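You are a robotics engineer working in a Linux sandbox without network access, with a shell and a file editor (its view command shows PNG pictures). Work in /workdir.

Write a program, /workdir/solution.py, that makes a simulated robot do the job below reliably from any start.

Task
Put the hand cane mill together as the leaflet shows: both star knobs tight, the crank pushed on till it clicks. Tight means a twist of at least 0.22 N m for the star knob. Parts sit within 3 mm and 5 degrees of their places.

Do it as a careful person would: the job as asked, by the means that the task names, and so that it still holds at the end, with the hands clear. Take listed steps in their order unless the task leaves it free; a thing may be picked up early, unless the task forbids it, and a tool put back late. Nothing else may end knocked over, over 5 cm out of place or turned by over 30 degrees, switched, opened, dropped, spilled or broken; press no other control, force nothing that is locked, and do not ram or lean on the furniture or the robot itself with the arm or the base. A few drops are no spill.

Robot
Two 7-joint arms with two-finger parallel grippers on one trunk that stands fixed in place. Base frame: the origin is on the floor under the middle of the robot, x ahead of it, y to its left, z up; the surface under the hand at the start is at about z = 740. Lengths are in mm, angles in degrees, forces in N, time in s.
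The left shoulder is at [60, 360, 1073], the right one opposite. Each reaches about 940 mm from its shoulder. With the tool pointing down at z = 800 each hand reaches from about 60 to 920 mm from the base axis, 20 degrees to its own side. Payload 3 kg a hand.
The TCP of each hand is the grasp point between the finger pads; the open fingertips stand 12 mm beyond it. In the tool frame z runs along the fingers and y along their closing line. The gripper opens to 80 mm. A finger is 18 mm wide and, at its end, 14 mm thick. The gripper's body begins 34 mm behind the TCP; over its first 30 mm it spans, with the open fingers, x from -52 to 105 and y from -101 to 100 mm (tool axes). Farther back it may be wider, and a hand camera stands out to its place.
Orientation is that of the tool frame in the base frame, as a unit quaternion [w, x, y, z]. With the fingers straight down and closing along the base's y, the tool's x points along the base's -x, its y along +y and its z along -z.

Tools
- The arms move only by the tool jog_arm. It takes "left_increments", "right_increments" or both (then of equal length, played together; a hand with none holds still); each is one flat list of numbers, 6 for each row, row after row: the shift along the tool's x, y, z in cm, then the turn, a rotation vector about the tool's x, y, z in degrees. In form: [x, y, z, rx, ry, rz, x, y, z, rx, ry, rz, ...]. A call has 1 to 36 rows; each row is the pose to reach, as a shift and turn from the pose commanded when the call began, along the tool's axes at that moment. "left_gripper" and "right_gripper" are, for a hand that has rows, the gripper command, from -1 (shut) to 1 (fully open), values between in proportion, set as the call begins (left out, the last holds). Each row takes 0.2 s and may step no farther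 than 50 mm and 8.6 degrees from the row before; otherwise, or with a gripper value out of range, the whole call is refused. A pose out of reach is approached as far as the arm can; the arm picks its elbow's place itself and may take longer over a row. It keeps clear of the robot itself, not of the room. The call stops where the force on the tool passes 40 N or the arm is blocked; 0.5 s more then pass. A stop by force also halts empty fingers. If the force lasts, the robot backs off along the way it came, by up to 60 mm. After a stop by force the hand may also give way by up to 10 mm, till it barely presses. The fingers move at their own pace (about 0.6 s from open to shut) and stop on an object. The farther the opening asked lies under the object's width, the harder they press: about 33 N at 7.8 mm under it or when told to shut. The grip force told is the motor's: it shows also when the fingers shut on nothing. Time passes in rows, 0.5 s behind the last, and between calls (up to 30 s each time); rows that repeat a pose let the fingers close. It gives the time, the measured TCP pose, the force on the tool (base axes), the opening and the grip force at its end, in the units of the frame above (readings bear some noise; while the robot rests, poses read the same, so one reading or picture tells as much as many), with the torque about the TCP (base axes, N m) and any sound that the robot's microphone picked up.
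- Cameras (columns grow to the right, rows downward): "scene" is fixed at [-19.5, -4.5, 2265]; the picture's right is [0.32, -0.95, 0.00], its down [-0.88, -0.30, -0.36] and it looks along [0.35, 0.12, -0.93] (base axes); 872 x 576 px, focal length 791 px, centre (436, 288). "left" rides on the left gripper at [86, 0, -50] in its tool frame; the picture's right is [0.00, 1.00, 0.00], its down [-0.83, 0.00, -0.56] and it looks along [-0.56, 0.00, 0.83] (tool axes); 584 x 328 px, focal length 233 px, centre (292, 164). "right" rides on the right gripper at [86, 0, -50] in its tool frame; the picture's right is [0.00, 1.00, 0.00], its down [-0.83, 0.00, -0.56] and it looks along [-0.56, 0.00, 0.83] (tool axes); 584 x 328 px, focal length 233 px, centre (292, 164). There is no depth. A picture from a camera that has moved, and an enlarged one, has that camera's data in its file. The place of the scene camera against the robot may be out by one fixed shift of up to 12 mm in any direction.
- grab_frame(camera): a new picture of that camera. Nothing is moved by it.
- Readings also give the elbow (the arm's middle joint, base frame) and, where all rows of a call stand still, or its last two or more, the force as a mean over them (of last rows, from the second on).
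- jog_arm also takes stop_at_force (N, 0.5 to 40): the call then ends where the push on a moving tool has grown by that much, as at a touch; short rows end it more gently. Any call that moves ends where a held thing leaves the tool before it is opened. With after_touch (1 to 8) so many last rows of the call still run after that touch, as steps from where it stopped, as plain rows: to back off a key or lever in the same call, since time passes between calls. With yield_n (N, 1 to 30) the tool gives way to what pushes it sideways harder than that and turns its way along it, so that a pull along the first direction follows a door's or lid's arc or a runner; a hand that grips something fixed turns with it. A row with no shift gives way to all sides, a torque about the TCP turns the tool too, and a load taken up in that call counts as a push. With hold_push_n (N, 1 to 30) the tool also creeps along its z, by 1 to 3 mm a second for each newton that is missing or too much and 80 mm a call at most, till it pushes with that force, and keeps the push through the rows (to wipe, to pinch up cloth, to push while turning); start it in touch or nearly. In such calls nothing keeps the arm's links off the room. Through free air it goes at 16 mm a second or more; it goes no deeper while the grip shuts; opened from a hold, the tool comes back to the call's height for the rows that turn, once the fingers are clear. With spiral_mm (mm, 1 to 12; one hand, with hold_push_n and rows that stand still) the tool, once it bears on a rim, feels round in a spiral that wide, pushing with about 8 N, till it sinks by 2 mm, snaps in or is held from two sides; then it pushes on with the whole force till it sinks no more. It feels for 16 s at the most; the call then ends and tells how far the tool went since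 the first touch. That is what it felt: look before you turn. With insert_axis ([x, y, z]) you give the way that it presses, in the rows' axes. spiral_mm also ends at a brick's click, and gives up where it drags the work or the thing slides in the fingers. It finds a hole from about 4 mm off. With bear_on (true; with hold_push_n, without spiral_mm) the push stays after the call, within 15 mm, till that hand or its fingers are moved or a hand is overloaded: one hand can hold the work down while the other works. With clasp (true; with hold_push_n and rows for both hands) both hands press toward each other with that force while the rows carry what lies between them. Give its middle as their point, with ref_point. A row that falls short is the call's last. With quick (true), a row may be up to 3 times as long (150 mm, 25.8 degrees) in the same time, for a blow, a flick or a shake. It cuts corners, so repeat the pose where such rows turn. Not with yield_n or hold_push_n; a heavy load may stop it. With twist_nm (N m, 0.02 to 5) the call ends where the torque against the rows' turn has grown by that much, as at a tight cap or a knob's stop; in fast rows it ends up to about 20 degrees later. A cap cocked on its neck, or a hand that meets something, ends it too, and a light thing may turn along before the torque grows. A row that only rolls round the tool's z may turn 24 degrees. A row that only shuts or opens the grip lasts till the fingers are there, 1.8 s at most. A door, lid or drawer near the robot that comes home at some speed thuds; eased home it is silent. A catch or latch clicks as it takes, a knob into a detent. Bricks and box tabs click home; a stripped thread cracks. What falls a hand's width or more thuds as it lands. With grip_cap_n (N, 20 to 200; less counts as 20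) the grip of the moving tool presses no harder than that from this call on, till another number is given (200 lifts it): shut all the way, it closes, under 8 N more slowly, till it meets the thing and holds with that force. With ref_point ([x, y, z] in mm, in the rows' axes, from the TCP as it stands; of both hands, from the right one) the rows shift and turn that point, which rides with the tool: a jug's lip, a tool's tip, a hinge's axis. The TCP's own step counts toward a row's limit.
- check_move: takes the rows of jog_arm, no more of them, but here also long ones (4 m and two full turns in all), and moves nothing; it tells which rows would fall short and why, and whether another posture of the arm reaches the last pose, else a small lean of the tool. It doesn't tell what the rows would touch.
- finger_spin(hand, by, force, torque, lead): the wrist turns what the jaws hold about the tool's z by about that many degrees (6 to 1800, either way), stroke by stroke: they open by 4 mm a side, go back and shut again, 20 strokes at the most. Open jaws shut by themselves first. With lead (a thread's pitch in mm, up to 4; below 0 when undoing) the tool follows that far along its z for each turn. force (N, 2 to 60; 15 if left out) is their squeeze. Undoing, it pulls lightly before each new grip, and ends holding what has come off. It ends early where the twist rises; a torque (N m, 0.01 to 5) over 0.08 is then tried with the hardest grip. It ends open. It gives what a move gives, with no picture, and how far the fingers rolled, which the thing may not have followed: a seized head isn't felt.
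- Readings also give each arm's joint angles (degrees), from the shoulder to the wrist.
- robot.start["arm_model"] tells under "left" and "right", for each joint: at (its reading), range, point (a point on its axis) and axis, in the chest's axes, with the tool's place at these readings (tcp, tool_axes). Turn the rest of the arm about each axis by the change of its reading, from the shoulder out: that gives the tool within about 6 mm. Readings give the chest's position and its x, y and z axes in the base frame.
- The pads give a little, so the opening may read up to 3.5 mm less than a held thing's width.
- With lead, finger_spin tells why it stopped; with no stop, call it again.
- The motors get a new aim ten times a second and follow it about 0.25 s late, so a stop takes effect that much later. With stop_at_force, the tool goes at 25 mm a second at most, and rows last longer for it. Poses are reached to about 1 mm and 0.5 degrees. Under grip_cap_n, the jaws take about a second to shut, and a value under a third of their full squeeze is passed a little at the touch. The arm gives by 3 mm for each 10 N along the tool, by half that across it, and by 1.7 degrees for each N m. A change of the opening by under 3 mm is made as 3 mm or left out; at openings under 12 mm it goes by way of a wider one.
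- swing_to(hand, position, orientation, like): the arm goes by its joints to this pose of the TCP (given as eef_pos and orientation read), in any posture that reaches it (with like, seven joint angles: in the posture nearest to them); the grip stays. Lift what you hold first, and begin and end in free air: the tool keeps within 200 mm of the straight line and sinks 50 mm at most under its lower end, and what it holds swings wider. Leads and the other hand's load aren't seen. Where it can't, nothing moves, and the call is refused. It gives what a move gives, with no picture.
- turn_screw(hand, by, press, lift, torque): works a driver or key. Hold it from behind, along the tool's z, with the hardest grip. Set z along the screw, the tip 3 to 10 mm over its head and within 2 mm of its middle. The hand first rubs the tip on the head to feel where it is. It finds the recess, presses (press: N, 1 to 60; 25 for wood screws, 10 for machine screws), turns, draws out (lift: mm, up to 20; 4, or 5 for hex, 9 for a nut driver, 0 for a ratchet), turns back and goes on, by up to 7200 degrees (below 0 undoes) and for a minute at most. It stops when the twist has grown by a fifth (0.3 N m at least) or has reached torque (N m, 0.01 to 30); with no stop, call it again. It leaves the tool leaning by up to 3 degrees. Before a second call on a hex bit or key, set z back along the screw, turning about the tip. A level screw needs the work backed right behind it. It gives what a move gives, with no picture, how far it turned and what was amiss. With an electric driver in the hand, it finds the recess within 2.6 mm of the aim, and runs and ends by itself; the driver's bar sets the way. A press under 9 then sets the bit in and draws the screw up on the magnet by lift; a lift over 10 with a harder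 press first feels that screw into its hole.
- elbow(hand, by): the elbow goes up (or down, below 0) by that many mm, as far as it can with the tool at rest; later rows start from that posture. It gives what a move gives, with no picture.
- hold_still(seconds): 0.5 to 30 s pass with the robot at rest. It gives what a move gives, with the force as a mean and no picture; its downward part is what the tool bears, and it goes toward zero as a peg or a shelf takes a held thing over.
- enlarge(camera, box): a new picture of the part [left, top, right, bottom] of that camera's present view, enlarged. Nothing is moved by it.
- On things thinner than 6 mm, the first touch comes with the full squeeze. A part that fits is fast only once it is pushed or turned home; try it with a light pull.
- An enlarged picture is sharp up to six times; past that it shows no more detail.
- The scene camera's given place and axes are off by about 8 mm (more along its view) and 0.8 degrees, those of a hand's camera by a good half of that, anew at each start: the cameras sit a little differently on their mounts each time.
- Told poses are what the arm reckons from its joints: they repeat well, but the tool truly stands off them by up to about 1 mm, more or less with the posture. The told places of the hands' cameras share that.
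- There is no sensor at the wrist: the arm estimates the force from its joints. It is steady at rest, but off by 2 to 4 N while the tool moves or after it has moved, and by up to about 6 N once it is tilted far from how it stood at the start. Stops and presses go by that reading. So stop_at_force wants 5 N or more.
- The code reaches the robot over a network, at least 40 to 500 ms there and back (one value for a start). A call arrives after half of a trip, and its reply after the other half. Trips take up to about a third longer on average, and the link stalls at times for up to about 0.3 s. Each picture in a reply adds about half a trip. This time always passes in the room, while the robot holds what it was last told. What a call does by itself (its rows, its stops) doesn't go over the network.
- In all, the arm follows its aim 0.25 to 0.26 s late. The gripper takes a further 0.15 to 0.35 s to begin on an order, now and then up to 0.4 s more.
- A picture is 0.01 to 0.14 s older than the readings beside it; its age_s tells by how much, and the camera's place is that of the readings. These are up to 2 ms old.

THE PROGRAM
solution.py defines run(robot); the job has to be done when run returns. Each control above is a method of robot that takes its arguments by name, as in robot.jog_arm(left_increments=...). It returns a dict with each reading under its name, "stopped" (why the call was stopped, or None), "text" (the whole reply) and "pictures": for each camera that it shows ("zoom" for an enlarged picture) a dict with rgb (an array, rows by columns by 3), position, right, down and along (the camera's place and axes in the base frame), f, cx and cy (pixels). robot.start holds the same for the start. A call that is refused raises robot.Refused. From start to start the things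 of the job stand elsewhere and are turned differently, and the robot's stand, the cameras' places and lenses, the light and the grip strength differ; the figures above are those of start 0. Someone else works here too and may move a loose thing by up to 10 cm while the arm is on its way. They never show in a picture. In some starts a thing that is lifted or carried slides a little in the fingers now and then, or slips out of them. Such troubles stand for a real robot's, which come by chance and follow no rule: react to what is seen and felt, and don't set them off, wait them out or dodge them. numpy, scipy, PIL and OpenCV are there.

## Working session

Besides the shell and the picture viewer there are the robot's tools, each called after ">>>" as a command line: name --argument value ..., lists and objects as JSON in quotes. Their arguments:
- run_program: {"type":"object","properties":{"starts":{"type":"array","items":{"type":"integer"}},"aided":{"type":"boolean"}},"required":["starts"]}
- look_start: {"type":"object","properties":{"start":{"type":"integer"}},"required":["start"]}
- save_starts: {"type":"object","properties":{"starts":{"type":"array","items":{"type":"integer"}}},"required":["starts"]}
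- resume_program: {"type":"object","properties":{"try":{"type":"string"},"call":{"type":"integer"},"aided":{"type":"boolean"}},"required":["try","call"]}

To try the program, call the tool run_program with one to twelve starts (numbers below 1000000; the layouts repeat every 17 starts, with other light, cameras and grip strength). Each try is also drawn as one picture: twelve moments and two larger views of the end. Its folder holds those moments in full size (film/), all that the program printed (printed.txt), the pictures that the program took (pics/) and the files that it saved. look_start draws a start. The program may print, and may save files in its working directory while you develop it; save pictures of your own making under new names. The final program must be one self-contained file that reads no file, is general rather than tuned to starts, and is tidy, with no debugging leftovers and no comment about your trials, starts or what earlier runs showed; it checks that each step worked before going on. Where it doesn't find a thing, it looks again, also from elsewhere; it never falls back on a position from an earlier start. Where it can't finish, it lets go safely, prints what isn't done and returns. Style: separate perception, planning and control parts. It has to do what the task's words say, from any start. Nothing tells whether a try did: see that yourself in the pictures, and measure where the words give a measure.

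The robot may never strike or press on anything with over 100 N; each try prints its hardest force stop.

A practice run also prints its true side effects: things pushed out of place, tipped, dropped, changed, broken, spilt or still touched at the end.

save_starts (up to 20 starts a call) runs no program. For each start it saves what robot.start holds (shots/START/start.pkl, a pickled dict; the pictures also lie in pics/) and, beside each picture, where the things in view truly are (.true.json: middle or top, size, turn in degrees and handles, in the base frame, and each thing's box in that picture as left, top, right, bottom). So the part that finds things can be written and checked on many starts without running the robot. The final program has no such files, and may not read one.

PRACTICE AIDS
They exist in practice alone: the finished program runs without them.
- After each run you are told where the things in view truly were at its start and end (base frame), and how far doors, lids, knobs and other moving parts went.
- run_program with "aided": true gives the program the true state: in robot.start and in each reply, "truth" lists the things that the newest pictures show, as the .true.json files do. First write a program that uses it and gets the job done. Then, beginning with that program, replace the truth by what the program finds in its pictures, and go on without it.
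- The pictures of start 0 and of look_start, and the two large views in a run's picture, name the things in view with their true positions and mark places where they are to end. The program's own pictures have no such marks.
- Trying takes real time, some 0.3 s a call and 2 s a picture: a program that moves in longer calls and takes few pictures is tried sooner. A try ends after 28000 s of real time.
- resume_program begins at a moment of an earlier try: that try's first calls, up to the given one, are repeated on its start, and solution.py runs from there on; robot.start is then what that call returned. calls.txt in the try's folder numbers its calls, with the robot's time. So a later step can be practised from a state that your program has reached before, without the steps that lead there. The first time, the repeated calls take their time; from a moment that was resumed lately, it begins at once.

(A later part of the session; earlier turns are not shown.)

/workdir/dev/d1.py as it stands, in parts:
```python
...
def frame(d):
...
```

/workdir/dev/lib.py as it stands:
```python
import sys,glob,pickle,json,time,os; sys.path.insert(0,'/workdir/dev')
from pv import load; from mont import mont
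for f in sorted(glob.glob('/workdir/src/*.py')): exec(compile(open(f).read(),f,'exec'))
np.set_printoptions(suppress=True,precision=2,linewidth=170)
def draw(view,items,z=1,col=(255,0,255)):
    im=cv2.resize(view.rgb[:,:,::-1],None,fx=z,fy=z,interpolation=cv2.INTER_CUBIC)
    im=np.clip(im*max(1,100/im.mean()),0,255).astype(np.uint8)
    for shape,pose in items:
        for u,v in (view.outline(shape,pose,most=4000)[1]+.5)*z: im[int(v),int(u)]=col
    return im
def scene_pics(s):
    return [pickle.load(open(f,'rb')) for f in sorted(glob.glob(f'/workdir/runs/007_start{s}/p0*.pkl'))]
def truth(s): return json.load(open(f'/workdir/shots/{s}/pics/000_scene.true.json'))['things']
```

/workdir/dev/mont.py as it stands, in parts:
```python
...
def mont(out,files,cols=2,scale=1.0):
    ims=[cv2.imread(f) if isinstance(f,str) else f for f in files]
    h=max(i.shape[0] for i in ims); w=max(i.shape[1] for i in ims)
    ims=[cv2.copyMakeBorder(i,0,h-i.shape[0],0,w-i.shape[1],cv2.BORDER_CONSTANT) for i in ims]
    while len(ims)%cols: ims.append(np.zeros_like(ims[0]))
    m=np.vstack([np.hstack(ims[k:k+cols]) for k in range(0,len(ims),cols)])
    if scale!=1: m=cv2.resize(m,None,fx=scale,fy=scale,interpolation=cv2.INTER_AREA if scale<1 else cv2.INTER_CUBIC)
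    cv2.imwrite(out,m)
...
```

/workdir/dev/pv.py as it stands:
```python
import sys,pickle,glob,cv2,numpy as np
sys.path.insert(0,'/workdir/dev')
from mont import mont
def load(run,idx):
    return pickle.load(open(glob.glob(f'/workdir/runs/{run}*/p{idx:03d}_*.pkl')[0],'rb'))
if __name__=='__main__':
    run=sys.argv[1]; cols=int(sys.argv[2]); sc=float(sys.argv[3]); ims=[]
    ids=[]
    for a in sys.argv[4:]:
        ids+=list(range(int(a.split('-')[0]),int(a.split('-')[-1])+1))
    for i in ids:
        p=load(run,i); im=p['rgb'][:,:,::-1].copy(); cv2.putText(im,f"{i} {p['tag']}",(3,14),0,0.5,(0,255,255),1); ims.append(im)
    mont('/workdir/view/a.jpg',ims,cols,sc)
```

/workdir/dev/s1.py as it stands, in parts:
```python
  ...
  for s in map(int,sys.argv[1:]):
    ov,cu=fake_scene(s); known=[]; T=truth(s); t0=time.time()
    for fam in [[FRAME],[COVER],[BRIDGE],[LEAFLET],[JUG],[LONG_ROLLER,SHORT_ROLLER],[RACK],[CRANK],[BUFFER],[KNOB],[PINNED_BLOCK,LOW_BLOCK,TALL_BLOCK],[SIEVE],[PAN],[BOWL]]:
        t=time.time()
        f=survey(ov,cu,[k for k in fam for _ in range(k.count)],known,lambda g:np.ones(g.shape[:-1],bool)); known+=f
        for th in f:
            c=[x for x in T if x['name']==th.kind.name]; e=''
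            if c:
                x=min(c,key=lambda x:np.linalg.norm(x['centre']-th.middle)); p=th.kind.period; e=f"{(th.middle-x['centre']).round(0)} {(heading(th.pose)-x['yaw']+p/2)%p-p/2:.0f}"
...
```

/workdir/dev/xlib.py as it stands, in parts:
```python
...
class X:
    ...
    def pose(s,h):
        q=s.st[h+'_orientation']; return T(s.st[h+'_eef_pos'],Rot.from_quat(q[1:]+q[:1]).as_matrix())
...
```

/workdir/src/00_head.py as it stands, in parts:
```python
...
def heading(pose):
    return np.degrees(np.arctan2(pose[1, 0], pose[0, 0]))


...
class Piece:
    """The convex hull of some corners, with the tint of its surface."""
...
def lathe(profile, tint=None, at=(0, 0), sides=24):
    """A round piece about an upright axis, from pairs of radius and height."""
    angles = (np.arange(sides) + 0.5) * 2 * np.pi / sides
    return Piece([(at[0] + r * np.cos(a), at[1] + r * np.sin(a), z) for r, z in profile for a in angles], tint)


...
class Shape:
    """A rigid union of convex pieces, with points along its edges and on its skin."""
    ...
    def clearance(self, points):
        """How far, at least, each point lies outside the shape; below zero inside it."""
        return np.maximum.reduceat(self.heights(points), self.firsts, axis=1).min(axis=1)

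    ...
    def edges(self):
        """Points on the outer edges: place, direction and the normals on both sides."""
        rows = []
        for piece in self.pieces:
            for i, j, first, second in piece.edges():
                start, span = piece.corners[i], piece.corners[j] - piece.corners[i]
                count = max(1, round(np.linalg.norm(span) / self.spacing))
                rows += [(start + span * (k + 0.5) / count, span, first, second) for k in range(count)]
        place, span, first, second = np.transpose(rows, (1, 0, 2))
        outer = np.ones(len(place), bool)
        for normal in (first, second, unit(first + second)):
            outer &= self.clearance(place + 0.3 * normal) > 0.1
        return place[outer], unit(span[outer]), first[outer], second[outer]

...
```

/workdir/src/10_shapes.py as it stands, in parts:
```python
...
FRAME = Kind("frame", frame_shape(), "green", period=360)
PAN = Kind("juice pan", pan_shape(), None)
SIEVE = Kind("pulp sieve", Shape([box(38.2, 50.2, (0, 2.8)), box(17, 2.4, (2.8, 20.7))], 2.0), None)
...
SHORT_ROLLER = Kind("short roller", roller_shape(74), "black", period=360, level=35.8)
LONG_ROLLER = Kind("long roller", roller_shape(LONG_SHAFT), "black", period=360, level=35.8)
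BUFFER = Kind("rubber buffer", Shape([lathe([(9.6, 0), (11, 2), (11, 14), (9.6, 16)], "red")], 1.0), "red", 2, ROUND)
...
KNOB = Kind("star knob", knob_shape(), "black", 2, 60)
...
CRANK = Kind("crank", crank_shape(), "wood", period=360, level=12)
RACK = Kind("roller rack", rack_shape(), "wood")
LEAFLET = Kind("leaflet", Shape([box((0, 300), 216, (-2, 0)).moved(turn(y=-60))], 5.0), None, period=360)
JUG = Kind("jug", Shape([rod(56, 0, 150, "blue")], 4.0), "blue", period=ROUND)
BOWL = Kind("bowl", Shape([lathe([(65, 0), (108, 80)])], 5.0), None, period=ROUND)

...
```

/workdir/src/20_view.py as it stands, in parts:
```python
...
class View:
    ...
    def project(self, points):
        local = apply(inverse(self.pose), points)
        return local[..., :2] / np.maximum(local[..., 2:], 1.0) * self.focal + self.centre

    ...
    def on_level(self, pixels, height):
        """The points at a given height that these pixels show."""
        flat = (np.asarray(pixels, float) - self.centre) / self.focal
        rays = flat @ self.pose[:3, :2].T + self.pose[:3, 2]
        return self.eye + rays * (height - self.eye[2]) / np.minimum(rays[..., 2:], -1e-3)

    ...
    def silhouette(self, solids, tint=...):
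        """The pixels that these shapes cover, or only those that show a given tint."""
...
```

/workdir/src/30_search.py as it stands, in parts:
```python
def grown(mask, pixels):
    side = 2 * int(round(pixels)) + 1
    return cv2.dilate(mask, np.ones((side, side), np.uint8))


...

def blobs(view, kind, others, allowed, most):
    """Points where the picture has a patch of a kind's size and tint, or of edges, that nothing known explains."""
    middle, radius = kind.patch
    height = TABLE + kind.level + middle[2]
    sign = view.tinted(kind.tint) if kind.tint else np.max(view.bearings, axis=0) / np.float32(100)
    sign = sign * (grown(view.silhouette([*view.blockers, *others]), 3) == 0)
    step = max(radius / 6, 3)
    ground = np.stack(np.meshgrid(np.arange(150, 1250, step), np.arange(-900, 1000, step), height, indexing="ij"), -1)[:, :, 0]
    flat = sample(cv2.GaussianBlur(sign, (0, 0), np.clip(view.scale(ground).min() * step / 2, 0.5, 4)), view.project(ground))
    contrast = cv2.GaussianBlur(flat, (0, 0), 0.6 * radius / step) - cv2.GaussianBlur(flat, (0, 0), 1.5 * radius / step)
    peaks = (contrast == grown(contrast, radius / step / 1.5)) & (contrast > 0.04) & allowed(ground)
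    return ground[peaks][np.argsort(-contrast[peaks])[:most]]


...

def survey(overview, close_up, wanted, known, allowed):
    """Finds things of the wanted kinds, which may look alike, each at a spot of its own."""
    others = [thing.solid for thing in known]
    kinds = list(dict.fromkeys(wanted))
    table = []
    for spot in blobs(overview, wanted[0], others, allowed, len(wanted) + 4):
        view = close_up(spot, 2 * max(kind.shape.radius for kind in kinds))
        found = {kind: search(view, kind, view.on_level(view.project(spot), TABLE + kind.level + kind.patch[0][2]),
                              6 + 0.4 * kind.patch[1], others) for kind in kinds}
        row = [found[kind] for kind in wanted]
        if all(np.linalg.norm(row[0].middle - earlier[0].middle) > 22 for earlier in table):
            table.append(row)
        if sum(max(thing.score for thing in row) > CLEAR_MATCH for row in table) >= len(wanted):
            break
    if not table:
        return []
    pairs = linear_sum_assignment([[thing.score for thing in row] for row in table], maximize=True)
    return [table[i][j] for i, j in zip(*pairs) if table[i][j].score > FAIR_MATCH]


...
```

View /workdir/view/a.jpg

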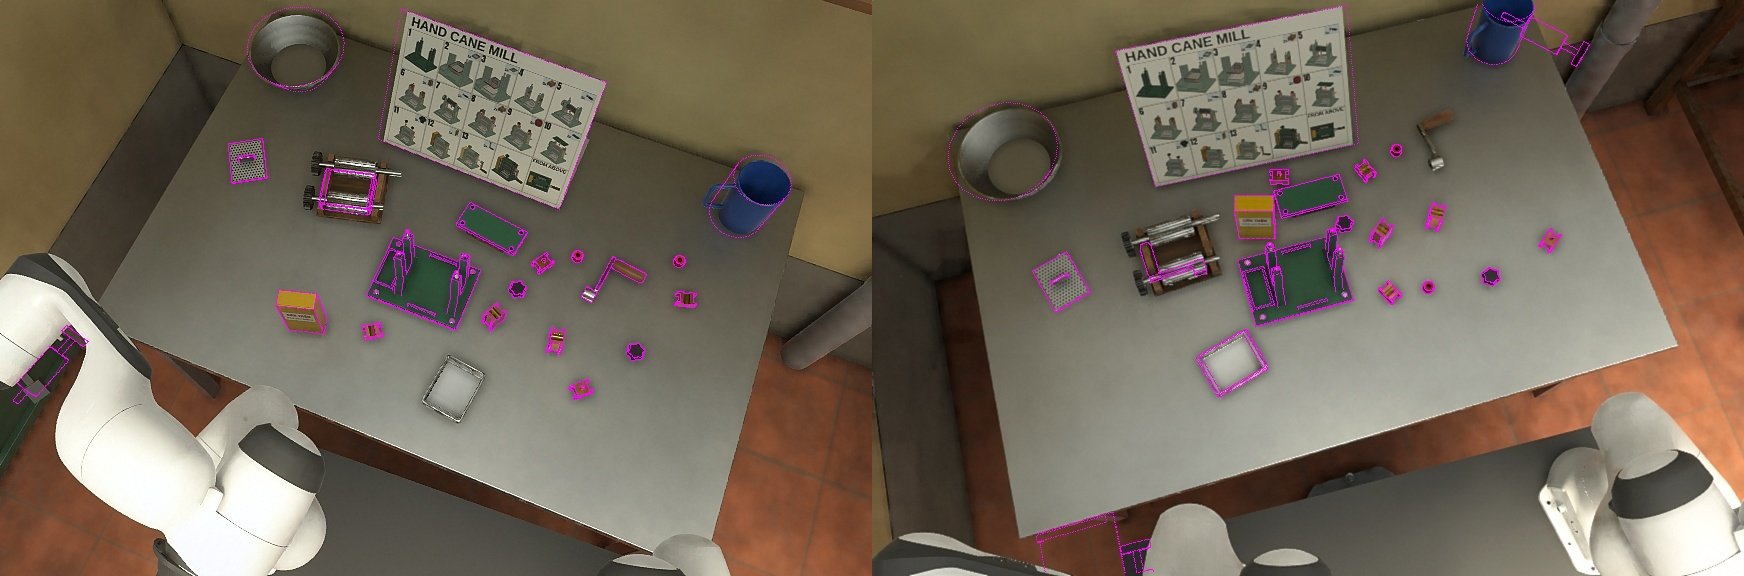

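```bash
cd /workdir && python3 - <<'E'
s=open('src/30_search.py').read()
s=s.replace('''def blobs(view,''','''def table_top(view, frame):
    """The table as a shape: the outline of the plain grey stretch on which the frame stands."""
    redness, yellowness, _ = view.hues
    rough = (cv2.blur(np.max(view.bearings, axis=0), (3, 3)) > 70) | (abs(redness) > 0.18) | (abs(yellowness) > 0.35)
    _, labels = cv2.connectedComponents(1 - grown(rough.astype(np.uint8), 3), connectivity=4)
    beside = labels[(grown(view.silhouette([frame.solid]), 30) > 0) & (labels > 0)]
    pixels = cv2.convexHull(cv2.findNonZero(np.uint8(labels == np.bincount(beside).argmax())))[:, 0]
    rim = view.on_level(pixels, TABLE)
    return Shape([Piece(np.vstack([rim - (0, 0, 1000), rim + (0, 0, 1000)]))])


def blobs(view,''')
s=s.replace("& allowed(ground)\n    return ground[peaks][np.argsort(-contrast[peaks])[:most]]","\n    spots = ground[peaks][np.argsort(-contrast[peaks])]\n    return spots[table.clearance(spots) < 0][:most]").replace("0.04) \n","0.04)\n")
s=s.replace("others, allowed, most","others, table, most").replace("known, allowed)","known, table)").replace("others, allowed, len","others, table, len")
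s=s.replace("    table = []\n","    rows = []\n").replace("earlier in table","earlier in rows").replace("table.append","rows.append").replace("row in table","row in rows").replace("if not table","if not rows").replace("table[i][j]","rows[i][j]")
open('src/30_search.py','w').write(s)
s=open('src/10_shapes.py').read()
s=s.replace('rod(56, 0, 150, "blue")','lathe([(50, 0), (58, 150)], "blue")').replace('(108, 80)','(101, 75)').replace("box((0, 300), 216,","box((0, 297), 210,")
open('src/10_shapes.py','w').write(s)
s=open('dev/s1.py').read()
s=s.replace("lambda g:np.ones(g.shape[:-1],bool)","tab").replace("t0=time.time()","tab=Shape([box((300,900),600,2000)]); worst=[]").replace("known+=f\n","known+=f\n        if fam[0] is FRAME: tab=table_top(ov,f[0])\n        if len(f)<sum(k.count for k in fam): print(s,'MISSING',fam[0].name)\n")
s=s.replace("[JUG],[LONG_ROLLER,SHORT_ROLLER],[RACK],[CRANK],[BUFFER],[KNOB],","[JUG],[BUFFER],[KNOB],[LONG_ROLLER,SHORT_ROLLER],[RACK],").replace("[SIEVE],[PAN]","[CRANK],[SIEVE],[PAN]")
s=s.replace("""e=f"{(th.middle-x['centre']).round(0)} {(heading(th.pose)-x['yaw']+p/2)%p-p/2:.0f}\"""","""a=(heading(th.pose)-x['yaw']+p/2)%p-p/2; e=f"!!{(th.middle-x['centre']).round(0)} {a:.0f}" if abs(a)>3 or np.linalg.norm(th.middle-x['centre'])>38 else ''""")
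s=s.replace("""            print(s,th.kind.name,'%.2f'%th.score,th.pose[:2,3].round(),round(heading(th.pose)),'|',e,'%.1fs'%(time.time()-t))
    ims.append(draw(ov,[t.solid for t in known],1))""","""            worst.append(f"{th.kind.name.split()[0][:5]} {th.score*100:.0f}{e}")
    print(s,' '.join(worst))
    ims.append(draw(ov,[t.solid for t in known],1)); cv2.polylines(ims[-1],[ov.project(tab.corners[:len(tab.corners)//2]+[0,0,1000]).astype(np.int32)],True,(0,255,255))
    pickle.dump([(t.kind.name,t.pose) for t in known],open(f'dev/lay{s}.pkl','wb'))""").replace("mont('view/a.jpg',ims,2)","mont(f'view/s{sys.argv[1]}.jpg',ims,3,.72)")
open('dev/s1.py','w').write(s)
E
export OMP_NUM_THREADS=1 OPENBLAS_NUM_THREADS=1; time (python3 dev/s1.py 0 1 2 3 4 5 & python3 dev/s1.py 6 7 8 9 10 11; wait)
```

```text
0 frame 47 gear 44 bridg 65 leafl 82 jug 21 rubbe 73 rubbe 71 star 64 star 62 short 37 long 32 rolle 52 low 63 tall 50 pinne 51 tall 57 low 61 pinne 46 crank 62 pulp 62 juice 60 bowl 14
1 frame 37 gear 53 bridg 57 leafl 79 jug 20 rubbe 70 rubbe 68 star 39 star 52 long 38 short 33 rolle 36 tall 46 tall 45 pinne 56 low 56 pinne 50 low 49 crank 57 pulp 51 juice 51 bowl 11
2 frame 52 gear 86!![-12.  20.   0.] -179 bridg 79 leafl 73 jug 38 rubbe 76 rubbe 75 star 77 star 64 short 50 long 41 rolle 53 tall 74 tall 54 pinne 67 low 62 low 62 pinne 59 crank 51 pulp 69 juice 69 bowl 17
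3 frame 41 gear 59 bridg 59 leafl 69 jug 20 rubbe 58 rubbe 62 star 73 star 60 long 34 short 43 rolle 51 tall 48 low 58 tall 44 pinne 57 pinne 70 low 59 crank 54 pulp 48 juice 56 bowl 38
4 MISSING bowl
4 frame 38 gear 65 bridg 46 leafl 75 jug 19 rubbe 64 rubbe 51 star 61 star 61 short 44 long 37 rolle 45 tall 40 low 50 tall 47 pinne 54 low 49 pinne 55 crank 60 pulp 57 juice 56
5 frame 37 gear 54 bridg 60 leafl 80 jug 18 rubbe 65 rubbe 55 star 39 star 68 short 40 long 39 rolle 48 tall 61 tall 55 pinne 48 pinne 52 low 52 low 50 crank 51 pulp 58 juice 68 bowl 11
6 frame 54 gear 64 bridg 78 leafl 43 jug 26 rubbe 72 rubbe 67 star 64 star 63 short 54 long 48 rolle 52 pinne 58 low 70 tall 42 low 48 pinne 68 tall 47 crank 64 pulp 52 juice 55 bowl 14
7 frame 42 gear 61 bridg 66 leafl 67 jug 27 rubbe 71 rubbe 67 star 64 star 56 short 48 long 43 rolle 57 pinne 60 low 62 tall 70 tall 51 low 52 pinne 52 crank 52 pulp 57 juice 60 bowl 10
8 frame 55 gear 73 bridg 78 leafl 72 jug 45 rubbe 72 rubbe 59 star 71 star 69 short 57 long 54 rolle 39 tall 54 tall 46 low 53 low 55 pinne 57 pinne 67 crank 66 pulp 70 juice 63 bowl 14
9 MISSING jug
9 frame 57 gear 56!![-13.  -5.   0.] 178 bridg 54 leafl 74 rubbe 80 rubbe 62 star 69 star 68 long 42 short 49 rolle 45 pinne 61 tall 55 pinne 63 tall 53 low 55 low 55 crank 63 pulp 68 juice 72 bowl 10
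10 MISSING jug
10 frame 60 gear 69 bridg 70 leafl 72 rubbe 75 rubbe 76 star 70 star 61 short 50 long 47 rolle 55 tall 58 tall 64 pinne 67 low 65 pinne 67 low 65 crank 63 pulp 78 juice 74 bowl 18
11 frame 50 gear 71!![-14.  10.   0.] 178 bridg 77 leafl 49 jug 20 rubbe 75 rubbe 77 star 69 star 61 short 42 long 37 rolle 59 tall 65 pinne 60 tall 62 low 55 pinne 62 low 57 crank 64 pulp 58 juice 59 bowl 16
real	1m26.451s
user	2m50.670s
sys	0m0.811s
```

View /workdir/view/s6.jpg

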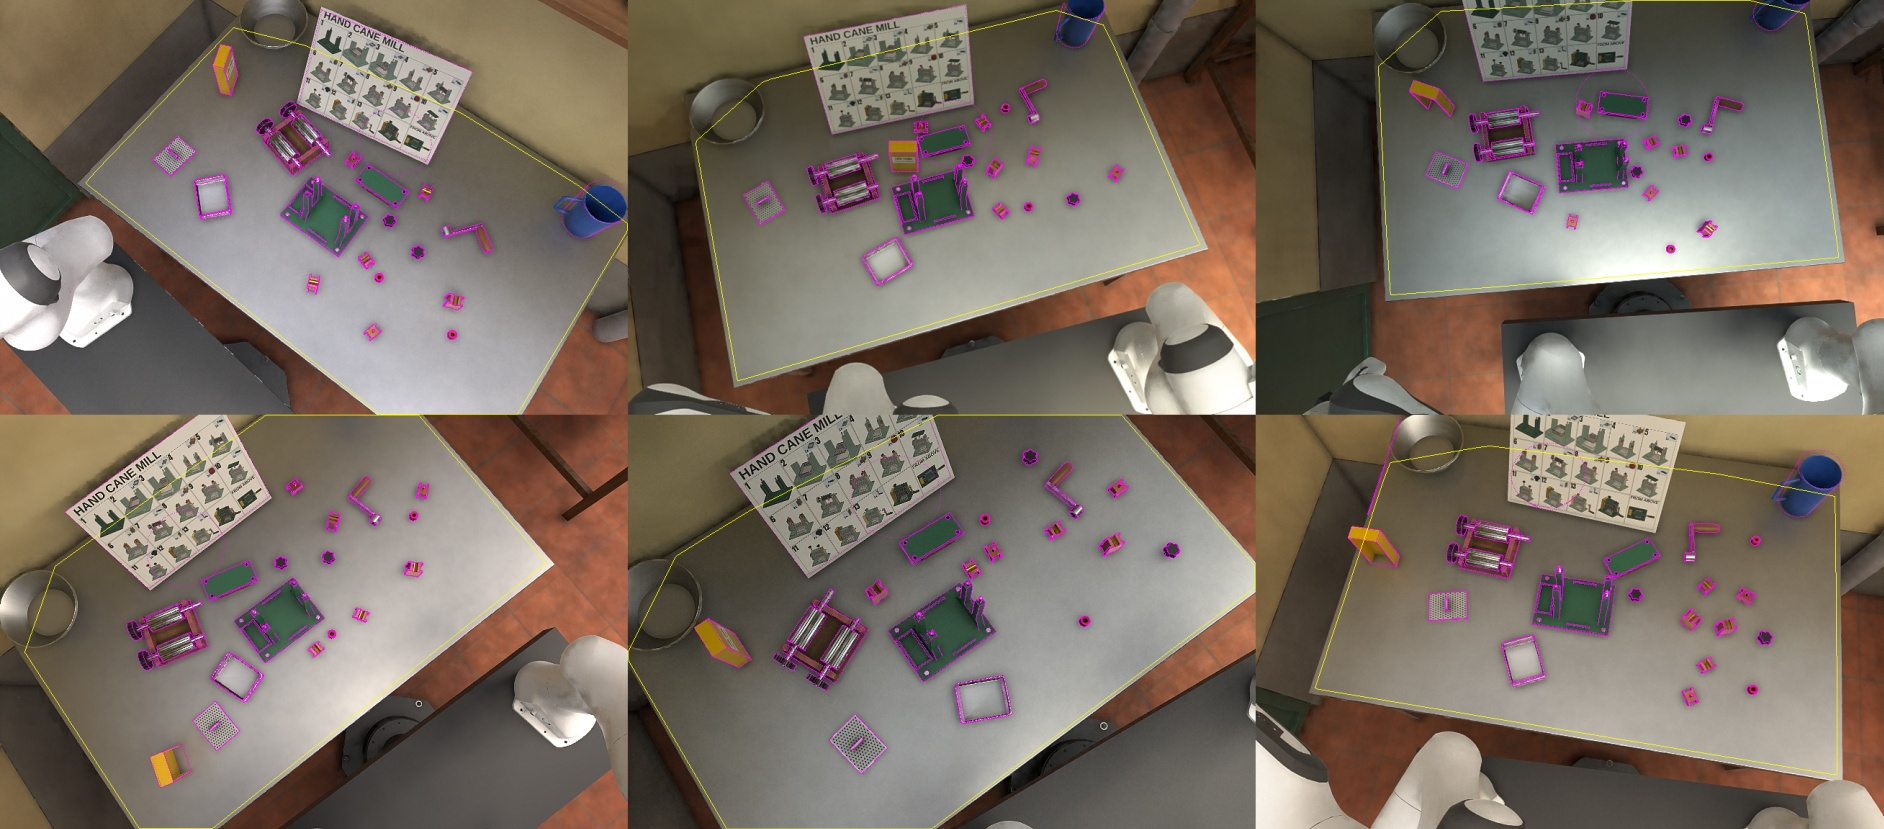

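```bash
cd /workdir
python3 - <<'E'
import pickle,numpy as np
s=pickle.load(open('/workdir/shots/0/start.pkl','rb'))
for h in('left','right'):
    for k,v in s['arm_model'][h].items(): print(h,k,np.round(v,2).tolist())
print([k for k in s])
for i in range(17):
    s=pickle.load(open(f'/workdir/shots/{i}/start.pkl','rb')); print(i,s['chest position'],s['chest axes'][0],s['left_eef_pos'],s['right_eef_pos'],s['arm_model']['left']['point'][1], s['pictures']['left']['f'])
E
```

```text
left at [0.3, -11.02, 4.16, 120.86, 0.82, 70.17, 4.07]
left range [[-164.0, 164.0], [-99.0, 99.0], [-164.0, 164.0], [6.0, 174.0], [-164.0, 164.0], [-33.0, 179.0], [-209.0, 119.0]]
left point [[60.0, 360.0, 0.0], [60.0, 360.0, 0.0], [-0.4, 360.3, 310.2], [80.4, 353.9, 325.9], [468.4, 324.9, 273.0], [468.4, 324.9, 273.0], [556.2, 318.6, 165.9]]
left axis [[0.0, 0.0, -1.0], [0.01, 1.0, 0.0], [0.19, -0.0, -0.98], [0.08, 1.0, 0.01], [-0.94, 0.07, 0.34], [0.07, 1.0, 0.0], [0.0, -0.0, 1.0]]Traceback (most recent call last):
  File "<stdin>", line 4, in <module>
    return _wrapfunc(a, 'round', decimals=decimals, out=out)
    return _wrapit(obj, method, *args, **kwds)
    result = getattr(arr, method)(*args, **kwds)
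numpy._core._exceptions._UFuncOutputCastingError: Cannot cast ufunc 'multiply' output from dtype('float64') to dtype('bool') with casting rule 'same_kind'
```

```bash
cd /workdir && python3 - <<'E'
import pickle,numpy as np
s=pickle.load(open('/workdir/shots/0/start.pkl','rb'))
for h in('left','right'):
    for k,v in s['arm_model'][h].items():
        if h=='right' or k not in('at','range','point','axis'): print(h,k,v)
print([k for k in s])
for i in range(0,17,2):
    s=pickle.load(open(f'/workdir/shots/{i}/start.pkl','rb')); print(i,s['chest position'],s['chest axes'][0],s['left_eef_pos'],s['right_eef_pos'],s['arm_model']['left']['point'][1], s['pictures']['left']['f'])
E
```

```text
left slides [False, False, False, False, False, False, False]
left tcp [556.1, 318.6, 65.9]
left tool_axes [[-1.0, 0.0007, 0.0007], [0.0007, 1.0, 0.0005], [-0.0007, 0.0005, -1.0]]
right at [9.83, -18.17, 8.31, 136.46, 2.97, 61.59, 16.42]
right range [[-164.0, 164.0], [-99.0, 99.0], [-164.0, 164.0], [6.0, 174.0], [-164.0, 164.0], [-33.0, 179.0], [-209.0, 119.0]]
right point [[60.0, -360.0, 0.0], [60.0, -360.0, 0.0], [-37.1, -376.8, 300.2], [37.3, -351.8, 325.7], [397.8, -241.8, 215.3], [397.8, -241.8, 215.3], [482.2, -217.0, 108.3]]
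right axis [[0.0, 0.0, 1.0], [-0.1708, 0.9853, 0.0], [-0.3073, -0.0533, 0.9501], [-0.3043, 0.9515, -0.0451], [0.8438, 0.2473, -0.4762], [-0.2811, 0.9597, 0.0004], [-0.0006, 0.0003, -1.0]]
right slides [False, False, False, False, False, False, False]
right tcp [482.1, -217.0, 8.3]
right tool_axes [[-1.0, 0.0016, 0.0006], [0.0016, 1.0, 0.0003], [-0.0006, 0.0003, -1.0]]
['stopped', 'text', 'time', 'left_eef_pos', 'left_orientation', 'left_force', 'left_moment', 'left_grip_width', 'left_grasp_force', 'left_joint angles', 'left_elbow', 'right_eef_pos', 'right_orientation', 'right_force', 'right_moment', 'right_grip_width', 'right_grasp_force', 'right_joint angles', 'right_elbow', 'chest position', 'chest axes', 'pictures', 'arm_model']
0 [-0.2, 0.1, 1073.0] [1.0, -0.0004, 0.0] [556.0, 318.5, 1138.8] [482.0, -217.3, 1081.3] [60.0, 360.0, 0.0] 232.8
2 [-0.0, 0.2, 1073.1] [1.0, -0.0004, 0.0] [491.6, 206.4, 1135.0] [548.6, -210.5, 1115.1] [60.0, 360.0, 0.0] 232.8
4 [0.1, -0.0, 1073.1] [1.0, -0.0003, 0.0] [525.6, 360.0, 1123.0] [615.0, -202.5, 1123.8] [60.0, 360.0, 0.0] 232.8
6 [0.0, -0.3, 1073.2] [1.0, -0.0001, 0.0] [575.4, 160.1, 1140.7] [580.8, -363.4, 1094.2] [60.0, 360.0, 0.0] 232.8
8 [-0.1, -0.1, 1073.0] [1.0, -0.0005, 0.0] [463.8, 294.7, 1140.0] [660.2, -120.1, 1067.5] [60.0, 360.0, 0.0] 232.8
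10 [0.0, 0.1, 1073.2] [1.0, 0.0003, 0.0] [459.5, 248.7, 1145.2] [580.2, -134.4, 1096.7] [60.0, 360.0, 0.0] 232.8
12 [-0.0, 0.0, 1073.0] [1.0, 0.0004, 0.0] [611.5, 313.2, 1107.7] [623.7, -201.8, 1105.1] [60.0, 360.0, 0.0] 232.8
14 [0.0, -0.1, 1073.1] [1.0, 0.0002, 0.0] [507.8, 221.5, 1071.8] [516.6, -125.4, 1086.4] [60.0, 360.0, 0.0] 232.8
16 [-0.1, -0.2, 1073.1] [1.0, 0.0004, 0.0] [615.7, 326.8, 1075.0] [616.3, -213.0, 1100.1] [60.0, 360.0, 0.0] 232.8
```

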